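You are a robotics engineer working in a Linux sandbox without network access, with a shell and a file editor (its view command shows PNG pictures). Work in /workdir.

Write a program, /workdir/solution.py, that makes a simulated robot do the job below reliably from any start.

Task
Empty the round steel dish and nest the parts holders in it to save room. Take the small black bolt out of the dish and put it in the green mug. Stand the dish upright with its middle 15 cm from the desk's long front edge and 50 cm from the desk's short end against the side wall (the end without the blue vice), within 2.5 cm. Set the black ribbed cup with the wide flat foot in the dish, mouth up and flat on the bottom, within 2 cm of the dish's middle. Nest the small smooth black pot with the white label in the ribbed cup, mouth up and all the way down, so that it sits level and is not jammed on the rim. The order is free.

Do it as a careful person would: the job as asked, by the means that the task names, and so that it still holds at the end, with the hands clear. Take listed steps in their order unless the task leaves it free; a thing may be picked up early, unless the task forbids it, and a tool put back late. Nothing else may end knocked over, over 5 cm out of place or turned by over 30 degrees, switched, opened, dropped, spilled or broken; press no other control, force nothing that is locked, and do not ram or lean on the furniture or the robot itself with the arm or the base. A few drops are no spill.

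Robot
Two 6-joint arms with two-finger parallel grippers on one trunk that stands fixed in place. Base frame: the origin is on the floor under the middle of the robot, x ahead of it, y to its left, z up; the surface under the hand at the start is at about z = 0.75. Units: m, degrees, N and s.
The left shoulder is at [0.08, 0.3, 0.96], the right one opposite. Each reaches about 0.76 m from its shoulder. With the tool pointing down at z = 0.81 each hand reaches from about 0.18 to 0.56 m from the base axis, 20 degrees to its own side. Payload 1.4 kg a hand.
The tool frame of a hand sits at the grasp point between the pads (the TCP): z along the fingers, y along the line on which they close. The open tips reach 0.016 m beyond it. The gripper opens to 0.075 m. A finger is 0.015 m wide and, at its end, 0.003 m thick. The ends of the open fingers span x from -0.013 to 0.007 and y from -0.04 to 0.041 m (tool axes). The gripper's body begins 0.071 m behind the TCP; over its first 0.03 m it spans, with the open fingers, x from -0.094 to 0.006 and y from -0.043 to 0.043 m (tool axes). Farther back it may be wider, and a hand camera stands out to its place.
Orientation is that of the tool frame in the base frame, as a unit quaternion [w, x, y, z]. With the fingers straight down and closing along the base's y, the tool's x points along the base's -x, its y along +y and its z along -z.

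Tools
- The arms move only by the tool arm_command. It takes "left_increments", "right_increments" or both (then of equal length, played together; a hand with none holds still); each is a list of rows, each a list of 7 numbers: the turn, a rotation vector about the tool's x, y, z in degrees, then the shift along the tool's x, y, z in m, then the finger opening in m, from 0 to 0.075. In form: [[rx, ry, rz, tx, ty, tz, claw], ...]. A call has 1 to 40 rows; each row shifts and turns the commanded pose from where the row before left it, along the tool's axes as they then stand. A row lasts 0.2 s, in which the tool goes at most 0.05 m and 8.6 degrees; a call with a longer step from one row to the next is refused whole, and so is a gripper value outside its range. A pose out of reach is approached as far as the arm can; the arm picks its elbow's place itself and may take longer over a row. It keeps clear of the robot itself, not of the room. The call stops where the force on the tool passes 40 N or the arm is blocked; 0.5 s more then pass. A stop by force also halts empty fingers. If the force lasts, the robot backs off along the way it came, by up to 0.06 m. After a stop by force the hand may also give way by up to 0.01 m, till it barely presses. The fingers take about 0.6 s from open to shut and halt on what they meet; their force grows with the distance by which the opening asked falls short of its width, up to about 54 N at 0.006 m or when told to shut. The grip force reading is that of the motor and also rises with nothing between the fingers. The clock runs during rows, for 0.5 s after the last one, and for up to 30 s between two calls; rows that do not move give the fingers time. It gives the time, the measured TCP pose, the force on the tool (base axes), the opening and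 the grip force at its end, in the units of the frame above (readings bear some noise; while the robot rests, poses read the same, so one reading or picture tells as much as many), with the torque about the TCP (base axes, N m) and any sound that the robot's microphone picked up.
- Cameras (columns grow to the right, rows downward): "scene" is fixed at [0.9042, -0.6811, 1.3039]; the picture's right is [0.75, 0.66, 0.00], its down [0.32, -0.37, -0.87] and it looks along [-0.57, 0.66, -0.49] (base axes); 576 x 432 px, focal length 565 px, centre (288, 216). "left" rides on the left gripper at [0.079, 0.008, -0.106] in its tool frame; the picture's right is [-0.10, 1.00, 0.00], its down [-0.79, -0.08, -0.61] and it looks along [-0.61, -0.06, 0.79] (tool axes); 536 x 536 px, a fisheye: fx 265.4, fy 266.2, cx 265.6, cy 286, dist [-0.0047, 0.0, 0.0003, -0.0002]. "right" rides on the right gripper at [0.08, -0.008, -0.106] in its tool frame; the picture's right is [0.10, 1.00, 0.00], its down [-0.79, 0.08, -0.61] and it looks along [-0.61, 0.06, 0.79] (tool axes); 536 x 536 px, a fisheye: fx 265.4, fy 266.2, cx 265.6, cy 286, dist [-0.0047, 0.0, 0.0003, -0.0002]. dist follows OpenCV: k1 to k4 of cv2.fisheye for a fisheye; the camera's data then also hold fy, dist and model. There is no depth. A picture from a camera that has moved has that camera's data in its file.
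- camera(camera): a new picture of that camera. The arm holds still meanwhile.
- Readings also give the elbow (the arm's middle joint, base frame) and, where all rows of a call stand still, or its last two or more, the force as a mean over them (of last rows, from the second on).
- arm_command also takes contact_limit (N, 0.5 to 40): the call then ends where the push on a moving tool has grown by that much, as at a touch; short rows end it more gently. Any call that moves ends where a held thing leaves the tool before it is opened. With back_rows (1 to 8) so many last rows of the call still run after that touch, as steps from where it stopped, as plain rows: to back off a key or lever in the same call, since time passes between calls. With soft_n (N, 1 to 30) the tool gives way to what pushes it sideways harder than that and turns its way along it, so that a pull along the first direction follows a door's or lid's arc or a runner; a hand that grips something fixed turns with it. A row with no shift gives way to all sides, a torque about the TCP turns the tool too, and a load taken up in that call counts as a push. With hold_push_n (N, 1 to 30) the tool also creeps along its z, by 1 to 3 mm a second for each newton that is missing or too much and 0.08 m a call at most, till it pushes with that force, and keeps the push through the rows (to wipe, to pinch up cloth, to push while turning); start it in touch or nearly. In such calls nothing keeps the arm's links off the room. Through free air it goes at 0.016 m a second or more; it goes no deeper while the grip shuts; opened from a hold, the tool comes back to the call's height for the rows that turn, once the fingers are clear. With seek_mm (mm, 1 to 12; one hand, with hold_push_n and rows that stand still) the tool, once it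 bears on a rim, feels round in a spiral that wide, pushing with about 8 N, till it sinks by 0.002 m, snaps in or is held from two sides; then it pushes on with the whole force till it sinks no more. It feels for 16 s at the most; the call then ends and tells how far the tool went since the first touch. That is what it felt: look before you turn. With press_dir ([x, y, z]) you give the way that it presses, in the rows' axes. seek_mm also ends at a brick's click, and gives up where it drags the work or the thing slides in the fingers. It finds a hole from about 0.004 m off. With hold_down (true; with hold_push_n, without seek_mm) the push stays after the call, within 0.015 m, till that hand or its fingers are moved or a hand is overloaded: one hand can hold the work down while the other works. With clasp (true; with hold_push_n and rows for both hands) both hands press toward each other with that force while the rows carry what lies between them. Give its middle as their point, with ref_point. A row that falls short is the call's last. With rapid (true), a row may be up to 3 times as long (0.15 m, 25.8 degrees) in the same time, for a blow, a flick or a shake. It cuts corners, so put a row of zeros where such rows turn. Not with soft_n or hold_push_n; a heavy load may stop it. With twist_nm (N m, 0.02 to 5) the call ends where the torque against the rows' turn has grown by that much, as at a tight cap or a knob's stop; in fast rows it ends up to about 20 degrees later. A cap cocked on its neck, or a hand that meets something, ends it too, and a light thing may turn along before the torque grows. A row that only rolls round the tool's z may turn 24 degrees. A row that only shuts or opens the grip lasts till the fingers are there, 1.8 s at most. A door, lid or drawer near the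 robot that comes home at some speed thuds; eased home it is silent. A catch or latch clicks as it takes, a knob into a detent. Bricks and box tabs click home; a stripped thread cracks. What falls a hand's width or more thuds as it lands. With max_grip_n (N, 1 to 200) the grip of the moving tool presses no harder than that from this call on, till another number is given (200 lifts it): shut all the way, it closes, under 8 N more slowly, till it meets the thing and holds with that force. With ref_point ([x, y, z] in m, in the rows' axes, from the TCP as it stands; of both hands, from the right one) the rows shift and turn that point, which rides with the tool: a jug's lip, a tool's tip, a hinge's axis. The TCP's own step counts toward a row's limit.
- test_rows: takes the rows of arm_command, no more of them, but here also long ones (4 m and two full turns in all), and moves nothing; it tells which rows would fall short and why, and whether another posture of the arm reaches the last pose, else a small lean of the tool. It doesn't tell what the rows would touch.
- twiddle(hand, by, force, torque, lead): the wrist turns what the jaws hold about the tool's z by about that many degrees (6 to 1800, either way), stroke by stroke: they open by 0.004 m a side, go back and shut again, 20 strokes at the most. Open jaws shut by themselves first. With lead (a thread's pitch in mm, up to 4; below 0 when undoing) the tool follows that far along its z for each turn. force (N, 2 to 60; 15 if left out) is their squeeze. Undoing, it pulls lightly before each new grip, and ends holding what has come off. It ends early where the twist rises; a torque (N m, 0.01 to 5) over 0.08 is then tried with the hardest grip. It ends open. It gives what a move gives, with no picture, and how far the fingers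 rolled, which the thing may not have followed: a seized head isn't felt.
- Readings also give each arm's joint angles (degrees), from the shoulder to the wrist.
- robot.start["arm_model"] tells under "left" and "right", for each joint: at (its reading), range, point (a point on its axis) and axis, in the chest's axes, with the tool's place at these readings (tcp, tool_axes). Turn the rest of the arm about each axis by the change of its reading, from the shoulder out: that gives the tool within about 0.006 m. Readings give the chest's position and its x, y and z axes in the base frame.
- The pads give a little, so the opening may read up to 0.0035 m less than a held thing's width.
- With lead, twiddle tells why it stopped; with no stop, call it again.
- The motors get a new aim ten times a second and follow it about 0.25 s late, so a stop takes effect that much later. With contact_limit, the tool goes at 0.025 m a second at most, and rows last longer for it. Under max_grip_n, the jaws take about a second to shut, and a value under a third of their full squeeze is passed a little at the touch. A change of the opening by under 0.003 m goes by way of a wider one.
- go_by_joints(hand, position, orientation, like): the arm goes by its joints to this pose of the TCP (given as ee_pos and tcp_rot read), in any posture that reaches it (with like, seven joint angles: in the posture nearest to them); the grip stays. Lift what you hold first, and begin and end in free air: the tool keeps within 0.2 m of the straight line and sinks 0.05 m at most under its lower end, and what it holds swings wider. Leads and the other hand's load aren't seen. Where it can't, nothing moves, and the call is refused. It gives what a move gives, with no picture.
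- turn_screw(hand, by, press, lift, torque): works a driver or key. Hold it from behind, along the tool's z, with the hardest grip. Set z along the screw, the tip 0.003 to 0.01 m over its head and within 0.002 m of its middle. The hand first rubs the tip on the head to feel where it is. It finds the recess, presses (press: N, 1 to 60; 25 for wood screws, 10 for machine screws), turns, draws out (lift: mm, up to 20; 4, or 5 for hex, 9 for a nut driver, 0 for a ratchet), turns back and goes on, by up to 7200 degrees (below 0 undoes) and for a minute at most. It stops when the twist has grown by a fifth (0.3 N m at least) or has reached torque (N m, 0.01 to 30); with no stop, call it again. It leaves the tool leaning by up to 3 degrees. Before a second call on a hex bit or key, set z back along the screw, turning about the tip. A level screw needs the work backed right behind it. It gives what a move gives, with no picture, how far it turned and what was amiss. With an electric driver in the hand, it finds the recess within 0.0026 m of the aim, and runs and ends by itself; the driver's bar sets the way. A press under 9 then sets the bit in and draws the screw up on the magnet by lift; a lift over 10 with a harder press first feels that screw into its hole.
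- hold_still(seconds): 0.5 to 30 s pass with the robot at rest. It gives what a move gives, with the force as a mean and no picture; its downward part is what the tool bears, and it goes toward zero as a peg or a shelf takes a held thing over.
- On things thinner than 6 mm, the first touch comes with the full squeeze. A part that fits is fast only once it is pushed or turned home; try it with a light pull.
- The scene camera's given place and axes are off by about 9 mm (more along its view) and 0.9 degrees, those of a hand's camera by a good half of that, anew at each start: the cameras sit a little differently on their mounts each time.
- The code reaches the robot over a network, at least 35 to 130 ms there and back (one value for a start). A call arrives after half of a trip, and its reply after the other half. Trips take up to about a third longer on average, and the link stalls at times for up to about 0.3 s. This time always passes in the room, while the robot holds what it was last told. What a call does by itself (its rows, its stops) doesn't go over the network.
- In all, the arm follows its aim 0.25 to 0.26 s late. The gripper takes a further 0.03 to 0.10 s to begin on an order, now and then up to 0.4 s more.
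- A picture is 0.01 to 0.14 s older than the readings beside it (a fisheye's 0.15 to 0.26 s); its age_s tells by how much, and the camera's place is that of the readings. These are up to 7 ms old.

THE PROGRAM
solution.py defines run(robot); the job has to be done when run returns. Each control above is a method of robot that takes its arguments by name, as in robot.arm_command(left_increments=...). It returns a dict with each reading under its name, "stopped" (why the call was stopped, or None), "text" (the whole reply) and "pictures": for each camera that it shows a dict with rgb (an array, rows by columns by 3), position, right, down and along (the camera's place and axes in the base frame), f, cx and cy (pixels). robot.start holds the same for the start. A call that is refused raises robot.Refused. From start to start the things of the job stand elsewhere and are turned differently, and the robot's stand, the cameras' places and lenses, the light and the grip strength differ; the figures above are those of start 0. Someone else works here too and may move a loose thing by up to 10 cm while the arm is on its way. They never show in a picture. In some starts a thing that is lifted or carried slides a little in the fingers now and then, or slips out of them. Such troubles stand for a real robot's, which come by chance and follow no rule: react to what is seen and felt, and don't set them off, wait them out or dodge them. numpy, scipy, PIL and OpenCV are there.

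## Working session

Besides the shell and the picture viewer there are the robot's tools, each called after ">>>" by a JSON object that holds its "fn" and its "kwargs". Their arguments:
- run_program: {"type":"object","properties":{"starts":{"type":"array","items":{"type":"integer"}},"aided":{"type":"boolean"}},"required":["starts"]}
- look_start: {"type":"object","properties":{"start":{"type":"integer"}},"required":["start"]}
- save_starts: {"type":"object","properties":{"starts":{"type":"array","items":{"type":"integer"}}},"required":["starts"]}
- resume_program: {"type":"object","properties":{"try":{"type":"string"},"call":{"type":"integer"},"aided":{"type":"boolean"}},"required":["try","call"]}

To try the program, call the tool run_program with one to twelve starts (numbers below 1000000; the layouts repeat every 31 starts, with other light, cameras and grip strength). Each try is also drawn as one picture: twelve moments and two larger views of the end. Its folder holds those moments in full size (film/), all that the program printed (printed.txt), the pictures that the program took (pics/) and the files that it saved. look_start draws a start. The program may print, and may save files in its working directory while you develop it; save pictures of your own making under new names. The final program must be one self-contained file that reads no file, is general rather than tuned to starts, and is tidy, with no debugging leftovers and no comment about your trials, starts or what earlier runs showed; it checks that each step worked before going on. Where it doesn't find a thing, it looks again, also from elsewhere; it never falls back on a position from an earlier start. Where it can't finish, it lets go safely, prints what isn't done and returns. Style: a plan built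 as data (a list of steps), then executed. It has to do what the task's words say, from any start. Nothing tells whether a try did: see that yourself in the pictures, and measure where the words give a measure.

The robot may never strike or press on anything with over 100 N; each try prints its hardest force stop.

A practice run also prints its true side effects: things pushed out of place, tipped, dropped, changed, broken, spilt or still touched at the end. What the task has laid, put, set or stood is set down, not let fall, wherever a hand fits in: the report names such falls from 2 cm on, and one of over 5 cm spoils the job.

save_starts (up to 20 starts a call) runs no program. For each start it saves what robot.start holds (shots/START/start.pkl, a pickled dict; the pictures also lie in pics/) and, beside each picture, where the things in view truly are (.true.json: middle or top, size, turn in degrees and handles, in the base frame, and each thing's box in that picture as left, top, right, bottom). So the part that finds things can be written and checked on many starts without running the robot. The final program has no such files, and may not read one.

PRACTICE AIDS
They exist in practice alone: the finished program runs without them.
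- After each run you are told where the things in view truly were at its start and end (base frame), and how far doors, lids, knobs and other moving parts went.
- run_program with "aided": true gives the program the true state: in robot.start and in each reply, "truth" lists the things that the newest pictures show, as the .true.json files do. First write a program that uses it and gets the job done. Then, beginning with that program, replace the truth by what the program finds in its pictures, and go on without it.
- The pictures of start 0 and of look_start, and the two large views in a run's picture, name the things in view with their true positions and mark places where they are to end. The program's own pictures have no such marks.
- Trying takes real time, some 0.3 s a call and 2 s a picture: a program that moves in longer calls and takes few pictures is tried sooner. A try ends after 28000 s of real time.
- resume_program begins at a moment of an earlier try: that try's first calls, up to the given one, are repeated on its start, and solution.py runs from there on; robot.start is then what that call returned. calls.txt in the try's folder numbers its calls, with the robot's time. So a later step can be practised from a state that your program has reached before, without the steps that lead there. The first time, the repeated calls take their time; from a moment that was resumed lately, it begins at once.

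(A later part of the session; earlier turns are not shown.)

```bash
cd /workdir && ls dev/p* && wc -l dev/p* && cat dev/build.sh && cat /tmp/ed.py
```

```text
dev/p1_head.py
dev/p2_arm.py
dev/p3_vision.py
dev/p4_survey.py
dev/p5_bench.py
dev/p6_job.py
dev/pics.py
dev/pnp.py
dev/pnp0.py
  104 dev/p1_head.py
  157 dev/p2_arm.py
  264 dev/p3_vision.py
  117 dev/p4_survey.py
  322 dev/p5_bench.py
  378 dev/p6_job.py
    3 dev/pics.py
   35 dev/pnp.py
    9 dev/pnp0.py
 1389 total
#!/bin/bash
cd /workdir/dev; cat p[1-9]_*.py > sol.py; cat sol.py log_tail.py > ../solution.py
def sub(f,a,b,n=1):
    s=open(f).read(); assert s.count(a)==n,(f,a,s.count(a)); open(f,'w').write(s.replace(a,b))
def between(f,a,b,new):
    s=open(f).read(); i=s.index(a); j=s.index(b,i); open(f,'w').write(s[:i]+new+s[j:])
H,A,V,S,B,J=('/workdir/dev/'+n for n in('p1_head.py','p2_arm.py','p3_vision.py','p4_survey.py','p5_bench.py','p6_job.py'))
```

```bash
cd /workdir && cat dev/p1* dev/p2*
```

```text
"""Put the bolt in the mug, stand the dish on its spot, and nest the ribbed cup and the pot in it.

The hands first survey the desk and calibrate themselves on their own fingertips and on the room's
straight lines. Every grasp and every set-down is then aimed from close by with the hand's camera.

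Lengths are in m. A "stance" is a tool orientation (yaw, lean, cant) in degrees: the tool points down,
its camera looks along the yaw, the fingers lean outward by lean, and their closing line tilts by cant.
"""
from collections import Counter, namedtuple
from copy import copy
from itertools import product

import cv2
import numpy as np
from scipy.ndimage import gaussian_filter1d, maximum_filter1d
from scipy.optimize import least_squares
from scipy.signal import fftconvolve, find_peaks
from scipy.spatial.transform import Rotation

DESK = 0.75
FROM_FRONT, FROM_END = 0.15, 0.50
FLOORS = {"mug": 0.007, "dish": 0.013, "cup": 0.003}  # how high a thing's inner floor lies above its foot
DISH_SLANT = 22
UP = np.array([0.0, 0.0, 1.0])

OPEN = 0.075
SPREAD = {"bolt": 0.026, "dish": 0.034, "cup": OPEN, "pot": OPEN}  # the fingers' opening before they take a thing
WIDTHS = {"bolt": (0.001, 0.012), "dish": (0.0005, 0.012), "cup": (0.050, 0.062), "pot": (0.044, 0.062)}  # and when they hold it
BACKLASH = 0.016  # how far the command runs ahead before a hand turns back
SPRING = 540  # the push of a hand, in N for each m that its command runs ahead
TIP = np.array([0.006, 0.0, 0.016])  # the fingers' leading corner, in tool axes
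# A finger's cross-sections: tool z, tool x of its far edge, thickness at the near and at the far edge.
FINGER = [(0.016, -0.007, 0.003, 0.003), (-0.012, -0.031, 0.012, 0.006), (-0.040, -0.060, 0.028, 0.012),
          (-0.055, -0.094, 0.036, 0.02), (-0.070, -0.094, 0.036, 0.036)]
SHELF = np.array([[-0.09, -0.425, 0.80], [0.155, 0.425, 0.86]])  # the part of the trunk that bears the arms


class Setback(Exception):
    """A step did not work out this time."""


class Moved(Setback):
    """A thing is not as the hand expected, but has been seen as it is now."""


def turn(vector):
    return Rotation.from_rotvec(vector).as_matrix()


def unit(v):
    return v / np.linalg.norm(v, axis=-1, keepdims=True)


def heading(degrees):
    a = np.radians(degrees)
    return np.stack([np.cos(a), np.sin(a), 0 * a], -1)


def bearing(v):
    return np.degrees(np.arctan2(v[..., 1], v[..., 0]))


def wrap(degrees):
    return (degrees + 180) % 360 - 180


def apart(a, b):
    return np.linalg.norm((a - b)[..., :2], axis=-1)


def axes_of(stance):
    yaw, lean, cant = np.reshape(stance, (-1, 3)).T
    return Rotation.from_euler("ZXY", np.c_[yaw, cant, 180 - lean], degrees=True).as_matrix().reshape(*np.shape(stance), 3)


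def stance_of(axes):
    yaw, cant, pitch = Rotation.from_matrix(axes).as_euler("ZXY", degrees=True)
    return np.array([yaw, wrap(180 - pitch), cant])


def picture_axes(picture):
    return Rotation.from_matrix(np.stack([picture["right"], picture["down"], picture["along"]], 1)).as_matrix()


def box_corners(xs, ys, zs):
    return np.array([[x, y, z] for x in xs for y in ys for z in zs], float)


def finger_sections(opening, side):
    return [np.array([[x, side * (opening / 2 + t), z] for x, t in ((0.007, 0), (0.007, near), (far, thin), (far, 0))])
            for z, far, near, thin in FINGER]


def hand_points(opening):
    """Points all over the hand, its camera and its wrist, from the fingertips' leading corner, in tool axes."""
    parts = [box_corners(np.linspace(-0.094, 0.007, 5), np.linspace(-0.07, 0.07, 6), (-0.06, -0.1)),
             box_corners((-0.12, -0.06, 0.0), (-0.04, 0, 0.04), (-0.13, -0.2)),
             box_corners((0.03, 0.06, 0.085, 0.102), (-0.027, 0, 0.027), (-0.088, -0.125))]
    for side in (-1, 1):
        sections = finger_sections(opening, side)
        parts += [np.linspace(a, b, 3, endpoint=False).reshape(-1, 3) for a, b in zip(sections, sections[1:])]
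    return np.vstack(parts) - TIP


class Arm:
    """One arm. Its poses are those of the fingertips' leading corner, with the wrist's errors taken out."""

    def __init__(self, robot, side):
        self.robot, self.side, self.reading = robot, side, robot.start
        self.opening = OPEN
        self.load = None
        self.sense = 0  # whether it last crept up (1) or down (-1)
        self.wrist_error = np.zeros(3)
        tcp, axes = self.read_pose()
        picture = robot.start["pictures"][side]
        self.camera_place = (picture["position"] - tcp) @ axes
        self.camera_axes = axes.T @ picture_axes(picture)

        model = robot.start["arm_model"][side]
        point, roll_axis = np.array(model["point"]), np.array(model["axis"][6])
        wrist = point[6] + roll_axis * ((point[5] - point[6]) @ roll_axis)
        self.wrist = np.array(model["tool_axes"]) @ (wrist - model["tcp"])
        self.base = np.array([*point[0, :2], point[1, 2]]) + robot.start["chest position"]
        self.links = [apart(point[1], point[0]), *np.linalg.norm([point[3] - point[1], point[4] - point[3], wrist - point[4]], axis=1)]

    def read_pose(self):
        w, x, y, z = self.reading[self.side + "_tcp_rot"]
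        return np.array(self.reading[self.side + "_ee_pos"]), Rotation.from_quat([x, y, z, w]).as_matrix()

    def wrist_axes(self, tcp, axes):
        """The three wrist joints' axes, as rows."""
        pitch = heading(bearing(tcp + axes @ self.wrist - self.base) + 90)
        return np.array([pitch, unit(np.cross(pitch, axes[:, 2])), axes[:, 2]])

    def true_axes(self, tcp, axes, direction=1):
        return turn(direction * self.wrist_error @ self.wrist_axes(tcp, axes)) @ axes

    def pose(self):
        tcp, axes = self.read_pose()
        axes = self.true_axes(tcp, axes)
        return tcp + axes @ TIP, axes

    @property
    def tip(self):
        return self.pose()[0]

    @property
    def stance(self):
        return stance_of(self.pose()[1])

    @property
    def width(self):
        return self.reading[self.side + "_width"]

    @property
    def holds(self):
        """Whether the fingers are still shut on what they took."""
        return self.load is not None and WIDTHS[self.load.name][0] < self.width < WIDTHS[self.load.name][1]

    def load_foot(self):
        tip, axes = self.pose()
        return tip + axes @ self.load.foot

    def load_points(self):
        """Points all over the load, as hand_points gives them."""
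        return self.load.foot + self.load.body

    def strain(self, tips, axes):
        """How near these poses take the joints to their ends: 0 is easy, 1 is the most that will do."""
        offset, upper, fore, hand = self.links
        wrist = tips + axes @ (self.wrist - TIP) - self.base
        ahead = heading(bearing(wrist))
        across = np.cross(UP, ahead)
        x, z = axes[..., 0], axes[..., 2]
        down = unit(z - across * (z * across).sum(-1, keepdims=True))
        joint = wrist - hand * down - offset * ahead
        span = np.linalg.norm(joint, axis=-1)
        bend = np.arccos(np.clip((span ** 2 - upper ** 2 - fore ** 2) / (2 * upper * fore), -1, 1))
        shoulder = np.arctan2((joint * ahead).sum(-1), joint[..., 2]) - np.arcsin(fore * np.sin(bend) / span)
        pitch = wrap(np.degrees(np.arctan2((down * ahead).sum(-1), down[..., 2]) - shoulder - bend)) - 14
        level = np.cross(across, down)
        roll = np.degrees(np.arctan2((np.cross(level, x) * z).sum(-1), (level * x).sum(-1)))
        terms = [(span - (upper + fore - 0.045)) / 0.04, (np.degrees(bend) - 135) / 20, (abs(pitch) - 76) / 10,
                 (abs(roll) - 90) / 22, (abs(bearing(wrist)) - 110) / 25]
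        return np.maximum(np.max(terms, 0), 0)

    def command(self, rows, **options):
        for i in range(0, len(rows), 40):
            self.reading = self.robot.arm_command(**{self.side + "_increments": rows[i:i + 40]}, **options)
            if self.reading["stopped"]:
                return False
        return True

    def follow(self, path, step=0.04, **options):
        """Goes through (tip, stance) waypoints; False if the robot stopped on the way."""
        tcp, axes = self.read_pose()
        rows = []
        for tip, stance in path:
            goal_axes = axes_of(stance)
            goal = tip - goal_axes @ TIP
            spin = Rotation.from_matrix(axes.T @ self.true_axes(goal, goal_axes, -1)).as_rotvec()
            count = int(max(np.linalg.norm(goal - tcp) / step, np.degrees(np.linalg.norm(spin)) / 8)) + 1
            for _ in range(count):
                rows.append([float(v) for v in (*np.degrees(spin) / count, *(goal - tcp) @ axes / count, self.opening)])
                axes = axes @ turn(spin / count)
            tcp = goal
        return self.command(rows, **options)

    def go(self, path, step=0.04, sense=0):
        self.sense = sense
        if not self.follow(path, step):
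            raise Setback(f"the {self.side} arm was stopped: {self.reading['stopped']}")

    def settle(self, tip, stance, within=0.005):
        """Goes straight to a pose and takes up what the soft joints leave short."""
        for _ in range(3):
            if np.linalg.norm(self.tip - tip) > within:
                self.go([(tip, stance)], 0.02)

    def creep(self, tip, stance, step=0.01, way=UP, press=0.016):
        """Goes up or down a line to a pose in short steps, each of which steers back onto the line.

        False if the hand comes to bear on something first. That shows in its command running ahead of it
        by more than `press`, or in the force that goes with that; the hand then eases off till it barely presses.
        """
        sign = np.sign(tip[2] - self.tip[2])
        lag, slack = np.zeros(6), 0 if sign == self.sense else BACKLASH
        while (left := sign * (tip[2] - self.tip[2])) > 0.001:
            asked = min(step, left + 0.001)
            goal = tip - sign * (left - asked) * way
            self.go([(goal, stance)], sense=sign)
            lag += np.r_[goal - self.tip, wrap(stance - self.stance)]
            if sign * (goal[2] - self.tip[2]) < 0.3 * asked:
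                lag, slack = np.zeros(6), 0
            lead, push = sign * lag[2] - slack, -sign * self.reading[self.side + "_wrist_force"][2] / SPRING
            if max(lead, push) > press:
                back = [*0.6 * lag[:2], sign * max(lead - 0.003, push - 0.005)]
                self.go([(self.tip - back, self.stance - lag[3:])], sense=sign)
                return False
        return True

    def touch_down(self, tip, stance, beyond=0.015):
        """Goes down until it bears on something, which is expected at this pose; False if it has met nothing."""
        near = tip + UP * min(0.014, self.tip[2] - tip[2])
        return not (self.creep(near, stance) and self.creep(tip - UP * beyond, stance, 0.005, press=0.011))

    def grip(self, opening, rows=2, **options):
        self.opening = opening
        self.command([[0, 0, 0, 0, 0, 0, opening]] * rows, **options)

    def snap(self):
        """A picture with the readings that belong to it."""
        picture = self.robot.camera(camera=self.side)["pictures"][self.side]
        return Shot(self, picture, *self.read_pose(), self.width)


Shot = namedtuple("Shot", "arm picture tcp axes opening")
# A held thing: its foot from the fingertips and points on it from its foot (both in tool axes), and what lies in it.
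Load = namedtuple("Load", "name foot body contents stance")
```

```bash
cd /workdir && cat dev/p3* dev/p4*
```

```text
GREY, SHADE, GREEN, WARMTH = range(4)
# A circular edge of a round thing: which part of it shows, in which layer of the picture,
# and whether that layer rises outward (1), falls (-1) or may do either (0).
Ring = namedtuple("Ring", "radius z shows layer sign")
# A round thing: the least slope that counts as one of its edges, and the least quality of a true fit.
Shape = namedtuple("Shape", "radius height contrast quality rings")
CUP_OUTLINE = [Ring(0.0291, 0.024, "outline", SHADE, 1), Ring(0.0353, 0.0037, "outline", SHADE, 1)]
SHAPES = {
    "mug": Shape(0.040, 0.095, 3, 0.45, [Ring(0.0375, 0.095, "whole", GREY, 0), Ring(0.0378, 0.094, "near", GREEN, 1),
                                         Ring(0.0375, 0.0076, "near", GREEN, -1)]),
    "dish": Shape(0.075, 0.042, 3, 0.5, [Ring(0.074, 0.042, "whole", GREY, 0), Ring(0.062, 0.014, "inside", GREY, 0)]),
    "cup": Shape(0.036, 0.024, 5, 0.55, [*CUP_OUTLINE, Ring(0.0274, 0.024, "lip", SHADE, 1)]),
    "pot": Shape(0.028, 0.035, 5, 0.55, [Ring(0.0279, 0.035, "outline", SHADE, 1), Ring(0.0272, 0.035, "lip", SHADE, 1),
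                                         Ring(0.0247, 0.0055, "near", SHADE, 1)]),
}
# The pot seated level in the cup: on its floor, or on the ledge just above that.
NESTS = {"nest": 0.004, "ledge nest": 0.010}
for key, seat in NESTS.items():
    mouth = [ring._replace(z=ring.z + seat) for ring in SHAPES["pot"].rings[:2]]
    SHAPES[key] = Shape(0.036, mouth[0].z, 5, 0.5, mouth + CUP_OUTLINE)
BLEED = 0.9  # by how many pixels a black thing's edges seem drawn in, in the SHADE layer
ROUND = ("mug", "dish", "cup", "pot")
# A thing drawn onto a picture: how well its edges show, how well those of its weakest circle do,
# and what share and what length of them is in view.
Fit = namedtuple("Fit", "name foot quality weakest seen length")


def merit(fit):
    return (fit.quality + fit.weakest / 2 - 0.4) * fit.length * (fit.seen > 0.4)


def sample(image, uv):
    flat = uv.astype(np.float32).reshape(uv.shape[0], -1, 2)
    out = cv2.remap(image, flat[..., 0], flat[..., 1], cv2.INTER_LINEAR)
    return out.reshape(uv.shape[:-1] + image.shape[2:])


def fisheye(picture, rays):
    """The pixels of rays that are given in the camera's axes."""
    r = np.hypot(rays[..., 0], rays[..., 1]) + 1e-12
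    angle = np.arctan2(r, rays[..., 2])
    scale = angle * np.polyval([*picture["dist"][::-1], 1], angle * angle) / r
    return np.stack([picture["cx"] + picture["f"] * scale * rays[..., 0],
                     picture["cy"] + picture["fy"] * scale * rays[..., 1]], -1)


def circle(radius, z=0.0, count=24):
    return radius * heading(np.arange(count) * 360 / count) + UP * z


def hull_of(name):
    """Points all round a thing, from its foot."""
    if name not in SHAPES:
        return circle(radius_of(name))
    return np.vstack([circle(0.8 * SHAPES[name].radius), *(circle(ring.radius + 0.001, ring.z) for ring in SHAPES[name].rings)])


def radius_of(name):
    return SHAPES[name].radius if name in SHAPES else 0.014


def square(reach, cell):
    line = np.arange(-round(reach / cell), round(reach / cell) + 1) * cell
    x, y = np.meshgrid(line, line)
    return np.stack([x, y, 0 * x], -1)


class View:
    """A hand camera's picture, placed in the room, with the hand itself masked."""

    def __init__(self, shot):
        self.shot, arm = shot, shot.arm
        self.tool = arm.true_axes(shot.tcp, shot.axes)
        self.place, self.axes = shot.tcp + self.tool @ arm.camera_place, self.tool @ arm.camera_axes
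        self.rgb = shot.picture["rgb"].astype(np.float32)
        self.grey = cv2.GaussianBlur(self.rgb.mean(2), (0, 0), 0.6)
        red, green, blue = np.moveaxis(cv2.GaussianBlur(self.rgb, (0, 0), 0.8), 2, 0)
        greenness = np.clip(150 * (green - np.maximum(red, blue)) / (green + 15), 0, 40)
        self.layers = np.dstack([self.grey, 40 * np.log(self.grey + 10), greenness, 100 * (red - blue) / (red + blue + 15)])
        v, u = np.indices(self.grey.shape)
        self.mask = np.zeros_like(self.grey)
        self.mask[5:-5, 5:-5] = (np.hypot(u - shot.picture["cx"], v - shot.picture["cy"]) < 1.06 * shot.picture["f"])[5:-5, 5:-5]
        parts = [box_corners((0.007, -0.094), (-0.05, 0.05), (-0.056, -0.095)),
                 box_corners((-0.012, -0.075), (-0.033, 0.033), (-0.09, -0.2))]
        for side in (-1, 1):
            sections = finger_sections(shot.opening, side)
            parts += [np.vstack(pair) for pair in zip(sections, sections[1:])]
        for part in parts:
            self.hide(shot.tcp + ((part[:, None] + part) / 2).reshape(-1, 3) @ self.tool.T)

    def project(self, points):
        return fisheye(self.shot.picture, (points - self.place) @ self.axes)

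    def hide(self, points):
        outline = cv2.convexHull(self.project(points).round().astype(np.int32))
        cv2.fillConvexPoly(self.mask, outline, 0)
        cv2.polylines(self.mask, [outline], True, 0, 5)

    def hide_round(self, name, foot):
        shape = SHAPES[name]
        self.hide(foot + np.vstack([circle(shape.radius + 0.002, z) for z in (0, shape.height)]))

    def ring_peaks(self, name, around, reach, count=6):
        """The places near a point where the picture best shows a thing's circles."""
        shape, cell = SHAPES[name], 0.002
        grid = around + square(reach + shape.radius, cell)
        votes = 0
        for ring in shape.rings:
            uv = self.project(grid + UP * ring.z)
            dy, dx = np.gradient(cv2.GaussianBlur(sample(self.layers, uv)[..., ring.layer], (0, 0), 1.0))
            slope = (dx + 1j * dy) / np.sqrt(dx ** 2 + dy ** 2 + shape.contrast ** 2 / 4) * (sample(self.mask, uv) > 0.99)
            offset = square(ring.radius + 0.005, cell) @ [-1, -1j, 0]
            band = np.exp(-0.5 * ((abs(offset) - ring.radius) / 0.002) ** 2)
            power = 1 if ring.sign else 2
            kernel = (ring.sign or 1) * band / band.sum() * np.exp(-1j * power * np.angle(offset))
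            votes = votes + fftconvolve(slope ** power, kernel, "same").real
        votes[apart(grid, around) > reach] = 0
        peaks = (votes == cv2.dilate(votes, np.ones((5, 5) if self.close_to(name) else (15, 15)))) & (votes > 0.2)
        return grid[peaks][np.argsort(-votes[peaks])[:count]]

    def ring_points(self, rings, foot, axes):
        """The points of a thing's circles that should show: offsets, pixels, outward normals, and circles with layers and signs."""
        eye = (self.place - foot) @ axes

        def radius_at(points, z):
            return apart(eye + (points - eye) * (z - eye[2]) / (points[:, 2:] - eye[2]), 0)

        rows, discs = [], [(ring.radius - 1e-4, ring.z) for ring in rings]
        discs += [(min(discs)[0], z) for z in np.linspace(0.004, rings[0].z, 6)]
        for number, ring in enumerate(rings):
            p = circle(ring.radius, ring.z, 72)
            if ring.shows == "outline":
                p = p[np.all([radius_at(p, z) > radius for radius, z in discs], 0)]
            elif ring.shows == "inside":
                p = p[radius_at(p, rings[0].z) < rings[0].radius - 0.003]
            elif ring.shows in ("near", "lip"):
                p = p[(p[:, :2] * unit((eye - p)[:, :2])).sum(1) > 0.2 * ring.radius]
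            rows += [[*point, number, ring.layer, ring.sign] for point in p]
        points, kinds = np.hsplit(np.array(rows), [3])
        uv = self.project(foot + points @ axes.T)
        along = unit(self.project(foot + (points + 0.01 * np.cross(UP, points)) @ axes.T) - uv)
        free = sample(self.mask, uv) > 0.99
        return points[free] @ axes.T, uv[free], along[free, ::-1] * [-1, 1], kinds[free].astype(int), free.mean()

    def fit_round(self, name, foot, axes=np.eye(3), height_doubt=0.008):
        """Draws a thing's circles onto the picture's edges, starting from a guess of its foot."""
        shape, guess = SHAPES[name], foot
        for reach in (7, 5, 3, 2, 2):
            points, uv, normal, kinds, seen = self.ring_points(shape.rings, foot, axes)
            if len(points) < 12:
                return Fit(name, foot, 0.0, 0.0, 0.0, 0.0)
            shift, strength = edges_near(self.layers, uv - normal * BLEED * (kinds[:, 1:2] == SHADE), normal, *kinds.T[1:], reach)
            weight = strength ** 2 / (strength ** 2 + shape.contrast ** 2)
            jacobian = np.stack([((self.project(foot + points + 1e-4 * e) - uv) * normal).sum(1) / 1e-4 for e in np.eye(3)], 1)
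            prior, step = np.diag([100, 100, height_doubt ** -2]), np.zeros(3)
            for scale in (reach, reach / 2, reach / 3, reach / 3):
                weighted = jacobian.T * weight / (1 + ((shift - jacobian @ step) / scale) ** 2) ** 2 / 8
                step = np.linalg.solve(weighted @ jacobian + prior, weighted @ shift + prior @ (guess - foot))
            foot = foot + step
        slack = 0.5 + 0.1 / np.linalg.norm(foot - self.place)
        backing = weight * np.exp(-0.5 * ((shift - jacobian @ step) / slack) ** 2)
        circles = [backing[kinds[:, 0] == number] for number, ring in enumerate(shape.rings) if ring.shows != "lip"]
        weakest = min((part.mean() for part in circles if len(part) > 15), default=0)
        return Fit(name, foot, backing.mean(), weakest, seen, apart(points, 0).sum() * 2 * np.pi / 72)

    def fit_askew(self, name, foot):
        """The foot under a thing's top if the picture shows the thing near this place and clearly tilted; or None."""
        rise, level, tilted = UP * SHAPES[name].height, [], []
        for swing in square(20, 5).reshape(-1, 3):
            axes = turn(np.radians(swing))
            fit = self.fit_round(name, foot + rise - axes @ rise, axes)
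            (level if np.linalg.norm(swing) < 6 else tilted).append(fit._replace(foot=fit.foot + axes @ rise - rise))
        level, tilted = (max(fits, key=lambda fit: fit.quality) for fits in (level, tilted))
        print("askew", round(level.quality, 2), round(tilted.quality, 2))
        return tilted.foot if tilted.seen > 0.6 and tilted.quality > max(level.quality + 0.09, SHAPES[name].quality) else None

    def slide(self, point, z):
        """The point at another height that shows at the same pixel."""
        return self.place + (point - self.place) * (z - self.place[2]) / (point[2] - self.place[2])

    def best_fit(self, name, top, support):
        """The best fit of a thing whose top shows where this point does."""
        height, errors = SHAPES[name].height, (-0.012, -0.006, 0, 0.006, 0.012) if self.close_to(name) else (-0.006, 0, 0.006)
        return max((self.fit_round(name, self.slide(top, support + height + dz) - UP * height) for dz in errors), key=merit)

    def close_to(self, name):
        """Whether the camera is so low over a thing that the arm's own error in height matters."""
        return self.place[2] < DESK + SHAPES[name].height + 0.22

    def find_round(self, name, around, reach, support, rivals=()):
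        """The true fits near a point of a thing, and of its rivals in the same places.

        support gives the height that a thing would stand at.
        """
        shape, guesses, fits = SHAPES[name], [around], []
        for dz in (0, -0.01, 0.01) if self.close_to(name) else (0,):
            peaks = self.ring_peaks(name, around + UP * (support(name, around) + dz - around[2]), reach)
            guesses += [self.slide(peak, support(name, peak) + dz) for peak in peaks]
        for fit in sorted((self.fit_round(name, guess) for guess in guesses), key=merit, reverse=True)[:8]:
            if fit.quality > 0.6 * shape.quality and fit.seen > 0.4 and all(apart(fit.foot, other.foot) > 0.004 for other in fits):
                top = fit.foot + UP * shape.height
                fits += [fit, *(self.best_fit(other, top, support(other, fit.foot)) for other in {name, *rivals})]
        return [fit for fit in fits if self.is_true(fit)]

    def is_true(self, fit):
        if fit.quality < SHAPES[fit.name].quality or fit.seen < 0.45:
            return False
        return self.shows_green(fit.foot) if fit.name == "mug" else fit.name in ("dish", "pot") or fit.weakest > 0.28

    def overlap(self, one, other):
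        """Whether two fits are drawn onto the same part of the picture."""
        a, b = (fit.foot + UP * SHAPES[fit.name].height for fit in (one, other))
        return apart(self.slide(a, b[2]), b) < 0.035

    def shows_green(self, foot):
        """Whether the wall that a mug at this place turns to the camera is green."""
        side = bearing(self.place - foot) + np.arange(-40, 41, 10)
        uv = self.project(foot + 0.039 * heading(side) + np.array([0.03, 0.05, 0.07])[:, None, None] * UP)
        return np.mean((sample(self.layers[..., GREEN], uv) > 5) & (sample(self.mask, uv) > 0.99)) > 0.3

    def handle_votes(self, foot):
        """For every 10 degrees round the mug: how much speaks for its handle being there."""
        body = np.zeros_like(self.mask)
        hull = self.project(foot + np.vstack([circle(0.042), circle(0.042, SHAPES["mug"].height)]))
        cv2.fillConvexPoly(body, cv2.convexHull(hull.astype(np.int32)), 1)
        uv = self.project(foot + np.array([circle(r, z, 36) for r, z in ((0.06, 0.077), (0.071, 0.058), (0.062, 0.035))]))
        green = sample(cv2.dilate(self.layers[..., GREEN], np.ones((3, 3))), uv) > 8
        return (np.where(green, 1, -1) * sample(self.mask * (1 - body), uv)).sum(0)

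    def find_bolt(self, around, reach):
        """The darkest bolt-sized bar near a point, at that point's height: how much darker it is, its middle and its yaw."""
        cell = 0.0008
        grid, patch = around + square(reach + 0.02, cell), square(0.02, cell)
        uv = self.project(grid)
        shade = sample(self.layers[..., SHADE], uv)
        hidden = cv2.dilate((sample(self.mask, uv) < 0.99).astype(np.uint8), np.ones((15, 15))) > 0
        bars = []
        for yaw in range(0, 180, 6):
            along, across = patch @ heading(yaw), patch @ heading(yaw + 90)

            def mean(x, y, half_length, half_width):
                box = (abs(along - x) < half_length) & (abs(across - y) < half_width)
                return cv2.filter2D(shade, -1, box / box.sum())

            bar = np.max([mean(x, 0, 0.004, 0.0012) for x in (-0.008, 0, 0.008)], 0)
            sides = [mean(0, y, 0.009, 0.0012) for y in (-0.0062, 0.0062)]
            ends = [mean(x, 0, 0.0015, 0.002) for x in (-0.0175, 0.0175)]
            contrast = np.where(hidden | (apart(grid, around) > reach), 0, np.min(sides + ends, 0) - bar)
            best = np.unravel_index(contrast.argmax(), contrast.shape)
            bars.append((contrast[best], grid[best], yaw))
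        return max(bars, key=lambda bar: bar[0])


def edges_near(layers, uv, normal, layer, signs, reach):
    """How far along each normal the strongest near edge lies, in pixels, and how strong it is."""
    steps = np.arange(-reach - 1, reach + 1.01, 0.5)
    line = sample(layers, uv[:, None] + steps[:, None] * normal[:, None])[np.arange(len(uv)), :, layer]
    slope, steps = line[:, 2:] - line[:, :-2], steps[1:-1]
    slope = np.where(signs[:, None] == 0, abs(slope), signs[:, None] * slope)
    best = (slope * np.exp(-0.5 * (steps / reach) ** 2))[:, 1:-1].argmax(1) + 1
    before, peak, after = (slope[np.arange(len(best)), best + d] for d in (-1, 0, 1))
    return steps[best] + 0.25 * np.clip((before - after) / np.minimum(before - 2 * peak + after, -1e-6), -2, 2), np.maximum(peak, 0)


def calibrate_mount(arm, shots):
    """Puts the hand's camera where it must sit for the open fingertips to show as they do."""
    picture = shots[0].picture
    brightest = np.max([shot.picture["rgb"].mean(2) for shot in shots], 0).astype(np.float32)
    corners = TIP + np.array([[0, -0.0385, 0], [0, 0.0385, 0]])

    def pixels(place):
        return fisheye(picture, (corners - place) @ arm.camera_axes)

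    found = []
    for (u, v), inward in zip(pixels(arm.camera_place).astype(int), (0.25, -0.25)):
        patch = cv2.resize(brightest[v - 45:v + 50, u - 45:u + 45], None, fx=4, fy=4, interpolation=cv2.INTER_CUBIC)
        _, labels = cv2.connectedComponents((patch < np.sqrt(np.prod(np.percentile(patch, [5, 55]) + 10)) - 10).astype(np.uint8))
        y, x = np.nonzero(labels == np.bincount(labels[-1], labels[-1] > 0).argmax())
        point = inward * x - y > np.max(inward * x - y) - 2
        found.append(np.array([x[point].mean(), y[point].mean()]) / 4 + [u - 45.375, v - 45.375])
    fit = least_squares(lambda place: (pixels(place) - found).ravel(), arm.camera_place)
    if abs(fit.fun).max() < 3 and np.linalg.norm(fit.x - arm.camera_place) < 0.025:
        arm.camera_place = fit.x


def straight_lines(view):
    """For each straight edge in a picture: the normal of its plane of sight (camera axes), and its doubt."""
    half, focal = 550, 280
    rays = square(half, 1) + UP * focal
    flat = sample(255 * (view.rgb.mean(2) / 255) ** 0.7, fisheye(view.shot.picture, rays)).astype(np.uint8)
    ends = cv2.createLineSegmentDetector(cv2.LSD_REFINE_STD, 0.7, 0.6, 1.0).detect(flat)[0].reshape(-1, 2, 2)
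    ends = unit(np.dstack([ends - half, np.full(ends.shape[:2], focal)]))
    normals = np.cross(ends[:, 0], ends[:, 1])
    lengths = np.linalg.norm(normals, axis=1)
    free = sample(cv2.erode(view.mask, np.ones((11, 11))), fisheye(view.shot.picture, ends.sum(1))) > 0.99
    keep = free & (lengths > 0.05)
    return unit(normals[keep]), 0.0012 / lengths[keep] + 0.006


def calibrate_wrist(arm, shots):
    """Sets the wrist's tilt errors so that the room's edges run level or upright.

    Returns the room's turn as this hand sees it, in degrees mod 90.
    """
    lines = [straight_lines(View(shot)) for shot in shots]
    doubt = np.concatenate([d for _, d in lines])

    def misses(x):
        arm.wrist_error = np.array([x[0], x[1], 0])
        normals = np.vstack([n @ (arm.true_axes(s.tcp, s.axes) @ arm.camera_axes).T for s, (n, _) in zip(shots, lines)])
        return abs(normals @ turn(UP * x[2])).min(1) / doubt

    guesses = box_corners((-0.04, 0, 0.04), (-0.04, 0, 0.04), np.radians(np.arange(0, 90, 2)))
    x = min(guesses, key=lambda x: np.log1p(misses(x) ** 2 / 4).sum())
    for scale in (2, 1, 0.6):
        x = least_squares(misses, x, loss="cauchy", f_scale=scale).x
    arm.wrist_error = np.array([x[0], x[1], 0])
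    return np.degrees(x[2])


def common_turn(sightings):
    """The turn of all cameras about the upright, in degrees, by which they best agree on where things are."""
    pull, hold = 0.0, 0.03 ** -2
    for pairs in sightings:
        eyes = np.array([view.place for view, _ in pairs])
        rays = np.array([foot for _, foot in pairs]) - eyes
        weights = 1 / (0.004 ** 2 + 0.02 ** 2 * apart(rays, 0) ** 2)
        feet, swing = eyes + rays, np.cross(UP, rays)
        feet, swing = (v - np.average(v, 0, weights) for v in (feet, swing))
        pull -= weights @ (feet * swing).sum(1)
        hold += weights @ (swing * swing).sum(1)
    return np.degrees(pull / hold)


def rise_across(view, layer, points):
    """The rise of a layer from row to row of these points, as a median over the columns in view."""
    uv = view.project(points)
    values = sample(np.log(view.grey + 5) if layer == GREY else view.layers[..., layer], uv)
    free = sample(view.mask, uv) > 0.99
    values = gaussian_filter1d(values, 1.5, axis=0)
    rise = np.ma.masked_array(np.roll(values, -5, 0) - np.roll(values, 5, 0), ~(np.roll(free, -9, 0) & np.roll(free, 9, 0)))
    rise[:9] = rise[-9:] = np.ma.masked
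    return np.where(rise.count(1) > 0.3 * points.shape[1], np.ma.median(rise, 1).filled(0), 0)


def consensus(estimates, what):
    """The weighted mean of those (value, weight) pairs that lie near the best-backed value."""
    if not estimates:
        raise Setback(f"{what} was not seen")
    values, weights = np.array([v for v, _ in estimates]), np.array([w for _, w in estimates])
    near = np.linalg.norm((values[:, None] - values).reshape(len(values), len(values), -1), axis=2) < 0.025
    backers = near[(near @ np.sqrt(weights)).argmax()]
    return np.average(values[backers], 0, weights[backers])


def front_edge(views, inward, along, feet):
    """How far inward the desk's front edge lies: the last brightening line before the things."""
    depths = (feet @ inward).min() + np.arange(-0.3, -0.01, 0.001)
    stretch = np.median(feet @ along) + np.arange(-0.15, 0.15, 0.003)
    points = depths[:, None, None] * inward + stretch[:, None] * along + UP * DESK
    estimates = []
    for view in views:
        rise = rise_across(view, GREY, points)
        peaks, _ = find_peaks(rise, height=max(0.1, 0.3 * rise.max()))
        if len(peaks):
            estimates.append((depths[peaks[-1]], np.linalg.norm(points[peaks[-1]].mean(0) - view.place) ** -4))
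    return consensus(estimates, "the desk's front edge")


def wall_end(views, inward, along, feet, front):
    """How far along the desk ends: just before that, the wood's warm colour gives way to the side wall's grey."""
    places = (feet @ along).max() + np.arange(0.01, 0.6, 0.001)
    points = places[:, None, None] * along + (front + np.arange(0.015, 0.25, 0.002))[:, None] * inward + UP * DESK
    estimates = []
    for view in views:
        fall = -rise_across(view, WARMTH, points)
        if fall.max() > 3:
            estimates.append((places[fall.argmax()] + 0.004, np.linalg.norm(points[fall.argmax()].mean(0) - view.place) ** -4))
    return consensus(estimates, "the desk's end at the wall")
```

```bash
cd /workdir && cat dev/p5*
```

```text
# What each thing may lie in, the innermost first.
HOLDERS = {"mug": (), "dish": (), "cup": ("dish",), "pot": ("cup", "dish"), "bolt": ("mug", "dish"), **dict.fromkeys(NESTS, ("dish",))}


class Bench:
    """What is known of the desk and of the things on it. A thing's place is the middle of its foot."""

    def __init__(self):
        self.things = {}
        self.handle_votes = np.zeros(36)
        self.bolt_yaw = 0.0
        self.mishaps = []  # the arms, fingertip places and stances with which something went wrong
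        self.inward, self.along = np.eye(3)[:2]
        self.front = self.end = np.inf
        self.surveyed_dish = None

    @property
    def spot(self):
        """Where the dish is to stand."""
        return (self.front + FROM_FRONT) * self.inward + (self.end - FROM_END) * self.along + UP * DESK

    def read_survey(self, shots):
        """Calibrates the hands on these pictures, then finds the things and the desk's edges in them."""
        turns = {}
        for arm in dict.fromkeys(shot.arm for shot in shots):
            own = [shot for shot in shots if shot.arm is arm]
            calibrate_mount(arm, own)
            turns[arm] = calibrate_wrist(arm, own)

        def views_for(room_turn):
            for arm, seen in turns.items():
                arm.wrist_error[2] = np.radians(wrap(4 * (seen - room_turn)) / 4)
            return [View(shot) for shot in shots]

        def place_of(name):
            return consensus([(foot, np.linalg.norm(foot - views[i].place) ** -4) for i, foot in sightings[name]], f"the {name}")

        self.things = {}
        room_turn = bearing(heading(4 * np.array(list(turns.values()))).sum(0)) / 4
        views = views_for(room_turn)
        sightings = {name: [] for name in ROUND}
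        for i, view in enumerate(views):
            for name, foot in self.sightings(view, ROUND, anywhere=True).items():
                sightings[name].append((i, foot))
        sightings = {name: [(i, foot) for i, foot in found if apart(foot, place_of(name)) < 0.05] if found else []
                     for name, found in sightings.items()}
        room_turn += common_turn([[(views[i], foot) for i, foot in found] for found in sightings.values() if found])
        rough, views = views, views_for(room_turn)
        sightings = {name: [(i, views[i].place + views[i].axes @ rough[i].axes.T @ (foot - rough[i].place)) for i, foot in found]
                     for name, found in sightings.items()}
        self.things = {name: place_of(name) for name in ROUND}
        self.handle_votes = sum(views[i].handle_votes(foot) for i, foot in sightings["mug"])

        # All things lie ahead of the robot, and seen from the front the side wall is at the desk's left end.
        feet = np.array(list(self.things.values()))
        self.inward = max(heading(room_turn + 90 * np.arange(4)), key=lambda way: (feet @ way).min())
        self.along = np.cross(UP, self.inward)
        front = front_edge(views, self.inward, self.along, feet)
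        self.front, self.end = front, wall_end(views, self.inward, self.along, feet, front)
        self.surveyed_dish = self.things["dish"]

    def meet_halfway(self):
        """The hand that takes the dish finds it a little off from where the survey put it.

        About half of that is the arm's own error, so the desk's edges are shifted by as much. Returns the shift.
        """
        shift = np.zeros(3)
        if self.surveyed_dish is not None and self.within(self.surveyed_dish, "dish", 0.022):
            shift = (self.things["dish"] - self.surveyed_dish) * [0.5, 0.5, 0]
        self.front, self.end, self.surveyed_dish = self.front + shift @ self.inward, self.end + shift @ self.along, None
        return shift

    def sightings(self, view, names, anywhere=False):
        """The places of those of these things that a picture shows, as a rule near where they were."""
        black = [name for name in names if name in ("cup", "pot")]
        black += NESTS if len(black) == 2 else []
        fits, taken, feet = [], [], {}
        for name in names:
            around, reach = (view.place + UP * (DESK - view.place[2]), 0.48) if anywhere else (self.things[name], 0.13)
            fits += view.find_round(name, around, reach, self.support, black if name in black else ())
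        for fit in sorted(fits, key=merit, reverse=True):
            parts = {"cup": fit.foot, "pot": fit.foot + UP * NESTS[fit.name]} if fit.name in NESTS else {fit.name: fit.foot}
            # It takes a clearer sight to believe a thing in a new place.
            slope, share = (0.35, 0.45) if all(self.within(fit.foot, name, 0.03) for name in parts) else (0.5, 0.65 if fit.name in black else 0.55)
            if view.place[2] - fit.foot[2] - SHAPES[fit.name].height < slope * apart(view.place, fit.foot) or fit.seen < share:
                continue
            if not parts.keys() & feet and not (fit.name in black and any(view.overlap(fit, other) for other in taken)):
                feet.update(parts)
                taken += [fit] if fit.name in black else []
        return feet

    def find_bolt(self, view, near):
        """Notes where the bolt is if a picture shows it in what holds this point, or else on the desk round it."""
        holder = self.holder_at("bolt", near)
        for name in ROUND:
            if name != holder:
                view.hide_round(name, self.things[name])
        around, reach, least = (self.floor(holder), SHAPES[holder].radius - 0.013, 18) if holder else (near, 0.1, 32)
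        contrast, middle, yaw = view.find_bolt(around + UP * 0.0035, reach)
        print("bolt in", holder, round(contrast))
        if contrast > least and middle @ self.inward > self.front:
            self.things["bolt"], self.bolt_yaw = middle - UP * 0.0035, yaw
            return True
        return False

    def locate(self, views):
        """Notes anew where the things are that these overviews show."""
        seen = [(view, self.sightings(view, ROUND, anywhere=True)) for view in views]
        for name in ROUND:
            found = [(feet[name], np.linalg.norm(feet[name] - view.place) ** -4) for view, feet in seen if name in feet]
            if found:
                self.note(name, consensus(found, name), 0.025)

    def note(self, name, foot, beyond=0.0):
        """Takes a thing's new place if it is that far from the old one. What lay in the thing has gone with it."""
        shift = foot - self.things[name]
        if apart(shift, 0) >= beyond:
            if apart(shift, 0) > 0.02:
                for other in self.contents(name):
                    self.things[other] = self.things[other] + shift
            self.things[name] = foot

    def within(self, point, name, radius):
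        return name in self.things and apart(point, self.things[name]) < radius

    def holder_at(self, name, point):
        """The innermost thing that this one would lie in at that point, or None."""
        return next((other for other in HOLDERS[name] if self.within(point, other, SHAPES[other].radius - 0.008)), None)

    def holder_of(self, name):
        return self.holder_at(name, self.things[name]) if name in self.things else None

    def contents(self, name):
        return [other for other, foot in self.things.items()
                if name in HOLDERS[other] and self.within(foot, name, SHAPES[name].radius - 0.008)]

    def floor(self, name):
        return self.things[name] + UP * FLOORS[name]

    def support(self, name, point):
        """The height of what a thing would stand on at this point."""
        holder = self.holder_at(name, point)
        return self.floor(holder)[2] if holder else DESK

    def gap(self, points, but=()):
        """How far points are from the robot's shelf and from the things on the desk."""
        gaps = [np.maximum(SHELF[0] - points, points - SHELF[1]).max(-1)]
        for name in set(self.things) & set(ROUND) - set(but):
            foot, shape = self.things[name], SHAPES[name]
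            radius, height = apart(points, foot), points[..., 2] - foot[2]
            aside = radius - shape.radius
            if name == "dish":
                aside = np.maximum(aside, 0.052 + 0.45 * height - radius)
            gaps.append(np.maximum(aside, height - shape.height))
            if name == "mug":
                handle = foot + 0.058 * heading(10 * gaussian_filter1d(self.handle_votes, 0.8, mode="wrap").argmax())
                gaps.append(np.maximum(apart(points, handle) - 0.022, height - 0.087))
        return np.min(gaps, 0)

    def clutter_gap(self, points):
        """How far points are from the back of the desk, where other low things lie about."""
        return np.maximum(self.front + 0.27 - points @ self.inward, points[..., 2] - DESK - 0.04)

    def free_places(self, name):
        """The places on the desk's front strip where a thing can stand well clear of the others and of the dish's spot."""
        radius = radius_of(name)
        depths, stretch = np.arange(radius + 0.02, 0.26 - radius, 0.03), np.arange(-0.45, 0.36, 0.03)
        places = (self.spot + (depths[:, None, None] - FROM_FRONT) * self.inward + stretch[:, None] * self.along).reshape(-1, 3)
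        free = self.gap(places + UP * 0.02, [name, *self.contents(name)]) > radius + 0.03
        if name != "dish":
            free &= np.minimum(apart(places, self.spot), apart(places, self.things["dish"])) > radius + SHAPES["dish"].radius + 0.03
        return places[free]

    def in_the_way(self):
        """The things that stand where the dish is to go."""
        return [name for name in ("cup", "pot") if self.within(self.spot, name, 0.107) and not self.holder_of(name)]

    def pose_cost(self, arm, tips, stances, opening, but, rise):
        """How awkward these poses are, from which the hand must also rise; infinite where they will not do."""
        axes = axes_of(stances.reshape(-1, 3))
        tips = np.broadcast_to(tips, stances.shape).reshape(-1, 3)
        strain = np.maximum(arm.strain(tips, axes), arm.strain(tips + UP * rise, axes))
        cost, easy = np.full(len(tips), np.inf), strain < 1
        points = tips[easy, None] + hand_points(opening) @ axes[easy].transpose(0, 2, 1)
        gap = np.minimum(self.gap(points, but), self.end - 0.015 - points @ self.along).min(1, initial=1)
        clutter = self.clutter_gap(points).min(1, initial=1)
        cost[easy] = np.where(gap > 0.004, 3 * strain[easy] ** 2 + 4 * np.clip(1 - gap / 0.025, 0, 1) ** 2 + (clutter < 0), np.inf)
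        for other, tip, stance in self.mishaps:
            likeness = np.exp(-((wrap(stances.reshape(-1, 3) - stance) / (25, 12, 25)) ** 2).sum(1))
            cost += (other.side == arm.side) * (apart(tips, tip) < 0.06) * likeness
        return cost.reshape(stances.shape[:-1])

    def route(self, arm, tip, stance):
        """Waypoints round the arm's base to a pose, as low as the things on the way allow."""
        ends = np.array([arm.tip, tip]) - arm.base
        stances = np.array([arm.stance, stance])
        stances[:, 0] = bearing(ends) + wrap(stances[:, 0] - bearing(ends))
        count = int(max(apart(*ends) / 0.02, np.ptp(stances, axis=0).max() / 7)) + 2
        radii, angles, heights = np.linspace(*np.c_[apart(ends, 0), bearing(ends), ends[:, 2]], count).T
        tips = arm.base + radii[:, None] * heading(angles) + heights[:, None] * UP
        stances = np.linspace(*stances, count)
        body, but = hand_points(arm.opening), []
        if arm.load:
            body, but = np.vstack([body, arm.load_points()]), [arm.load.name, *arm.load.contents]
        body = body @ axes_of(stances).transpose(0, 2, 1)
        for _ in range(40):
            points = tips[:, None] + body
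            gap = np.min([self.gap(points, but), self.clutter_gap(points) + 0.01, points[..., 2] - DESK], 0)
            tips[gap.min(1) < 0.016, 2] += 0.005
        z = maximum_filter1d(tips[:, 2], 3)
        tips[:, 2] = np.minimum(np.maximum.accumulate(z), np.maximum.accumulate(z[::-1])[::-1])
        return list(zip(tips, stances))


Move = namedtuple("Move", "cost arm pick place target")
YAWS = np.arange(-180, 180, 10)
TILTS = {"bolt": (np.arange(0, 40, 5), np.arange(-20, 21, 5)), "dish": (np.arange(0, 45, 5), (-DISH_SLANT, DISH_SLANT)),
         "cup": (np.arange(0, 45, 5), (0,)), "pot": (np.arange(0, 45, 5), (0,))}  # the leans and cants to take a thing with
HOVER = 0.085


def stance_grid(yaws, leans, cants):
    """Stances as a table: a row for each yaw, a column for each tilt."""
    return box_corners(yaws, leans, cants).reshape(len(yaws), -1, 3)


def grip_offset(name, stance):
    """Where the fingertips hold a thing, from its foot."""
    yaw, lean, cant = np.moveaxis(np.asarray(stance), -1, 0)
    if name == "dish":
        return UP * 0.019 - 0.0635 * heading(yaw + 90 * np.sign(cant)) - 0.004 * heading(yaw)
    if name == "bolt":
        return -0.003 * heading(yaw)
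    return UP * (0.012 if name == "cup" else 0.025) - (0.006 - 0.0001 * lean[..., None]) * heading(yaw)


def way_out(name, stance):
    """The way by which the open fingers leave a thing, for each unit of height: they follow the dish's slanting wall."""
    return UP - (name == "dish") * 0.25 * heading(stance[0] + 90 * np.sign(stance[2]))


def dip_offset(stance):
    """Where the fingertips are, from the mug's foot, when the shut fingers fill its mouth."""
    return UP * SHAPES["mug"].height - axes_of(stance) @ [-0.018, 0, -0.039] * [1, 1, 0] - UP * 0.052


def grip_cost(bench, arm, name, foot, stances):
    but = [name, *bench.contents(name), *(other for other in ("cup", "pot") if bench.within(foot, other, 0.03))]
    return bench.pose_cost(arm, foot + grip_offset(name, stances), stances, SPREAD[name], but, HOVER)


def pick_cost(bench, arm, name, stances):
    yaw, lean, cant = np.moveaxis(stances, -1, 0)
    cost = grip_cost(bench, arm, name, bench.things[name], stances)
    if name != "bolt":
        return cost + ((lean - 15) / 25) ** 2
    askew = wrap(2 * (yaw - bench.bolt_yaw)) / 2
    return cost + np.where(abs(askew) < 35, (askew / 22) ** 2, np.inf) + (lean / 25) ** 2 + (cant / 14) ** 2


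def best_dip(bench, arm):
    """The cost and the stance of a hand's easiest way into the mug."""
    mug, dips = bench.things["mug"], box_corners(YAWS, np.arange(10, 35, 5), np.arange(-10, 11, 5))
    cost = bench.pose_cost(arm, mug + dip_offset(dips), dips, 0.005, ["mug"], HOVER)
    cost += ((dips[:, 1] - 20) / 10) ** 2 + (dips[:, 2] / 5) ** 2 + abs(wrap(dips[:, 0] - bearing(mug - arm.base))) / 150
    return cost.min(), dips[cost.argmin()]


def direct_move(bench, arms, name, target):
    """The easiest way for one hand to take a thing, unless it holds it, and to bring it to a place; or None."""
    moves = []
    for arm in [arm for arm in arms if arm.load] or arms:
        if arm.load:
            picks, pick = arm.load.stance[None, None], np.zeros((1, 1))
        else:
            picks = stance_grid(YAWS, *TILTS[name])
            pick = pick_cost(bench, arm, name, picks)
        if bench.holder_at(name, target) == "mug":
            cost, dip = best_dip(bench, arm)
            moves.append(Move(pick.min() + cost, arm, picks.reshape(-1, 3)[pick.argmin()], dip, target))
            continue
        places = picks[0] * [0, 1, 1] + YAWS[:, None, None] * [1, 0, 0]
        before, after = wrap(picks[:, :1, 0] - bearing(bench.things[name] - arm.base)), wrap(YAWS - bearing(target - arm.base))
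        rolling = abs(before - after) / 120 + (abs(before) + abs(after)) / 300
        total = pick[:, None] + grip_cost(bench, arm, name, target, places) + rolling[..., None]
        i, j, tilt = np.unravel_index(total.argmin(), total.shape)
        moves.append(Move(total[i, j, tilt], arm, picks[i, tilt], places[j, tilt], target))
    move = min(moves, key=lambda move: move.cost)
    return move if np.isfinite(move.cost) else None


def move_aside(bench, arms, name, onward=None):
    """A short and easy move of a thing to a free place; if asked, to one from which an empty hand can take it onward."""
    empty = [copy(arm) for arm in arms]
    for arm in empty:
        arm.load = None
    later, moves = copy(bench), []
    ends = [bench.things[name]] + ([] if onward is None else [onward])
    for place in sorted(bench.free_places(name), key=lambda place: sum(apart(place, end) ** 2 for end in ends)):
        later.things = {**bench.things, name: place}
        if (first := direct_move(bench, arms, name, place)) and (onward is None or direct_move(later, empty, name, onward)):
            moves.append(first)
        if len(moves) == 4:
            break
    if not moves:
        raise Setback(f"no hand can move the {name} from where it is")
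    return min(moves, key=lambda move: move.cost)


def best_view(bench, arms, point, heights, slants):
    """An arm, a fingertip place and a stance from which the camera sees a point; the first height and slant are best."""
    stances, views = box_corners(YAWS, np.arange(-10, 31, 10), (0,)), []
    for arm, (i, height), (j, slant) in product(arms, enumerate(heights), enumerate(slants)):
        eyes = point + height * (UP - np.tan(np.radians(slant)) * heading(stances[:, 0]))
        tips = eyes - axes_of(stances) @ (arm.camera_place - TIP)
        cost = bench.pose_cost(arm, tips, stances, arm.opening, [], 0) + ((stances[:, 1] + 25 - slant) / 30) ** 2 + i / 2 + j
        cost += abs(wrap(stances[:, 0] - bearing(point - arm.base))) / 80 + 0.7 * (apart(arm.tip, point) > 0.15)
        views.append((cost.min(), arm, tips[cost.argmin()], stances[cost.argmin()]))
    cost, *view = min(views, key=lambda view: view[0])
    return view if np.isfinite(cost) else None
```

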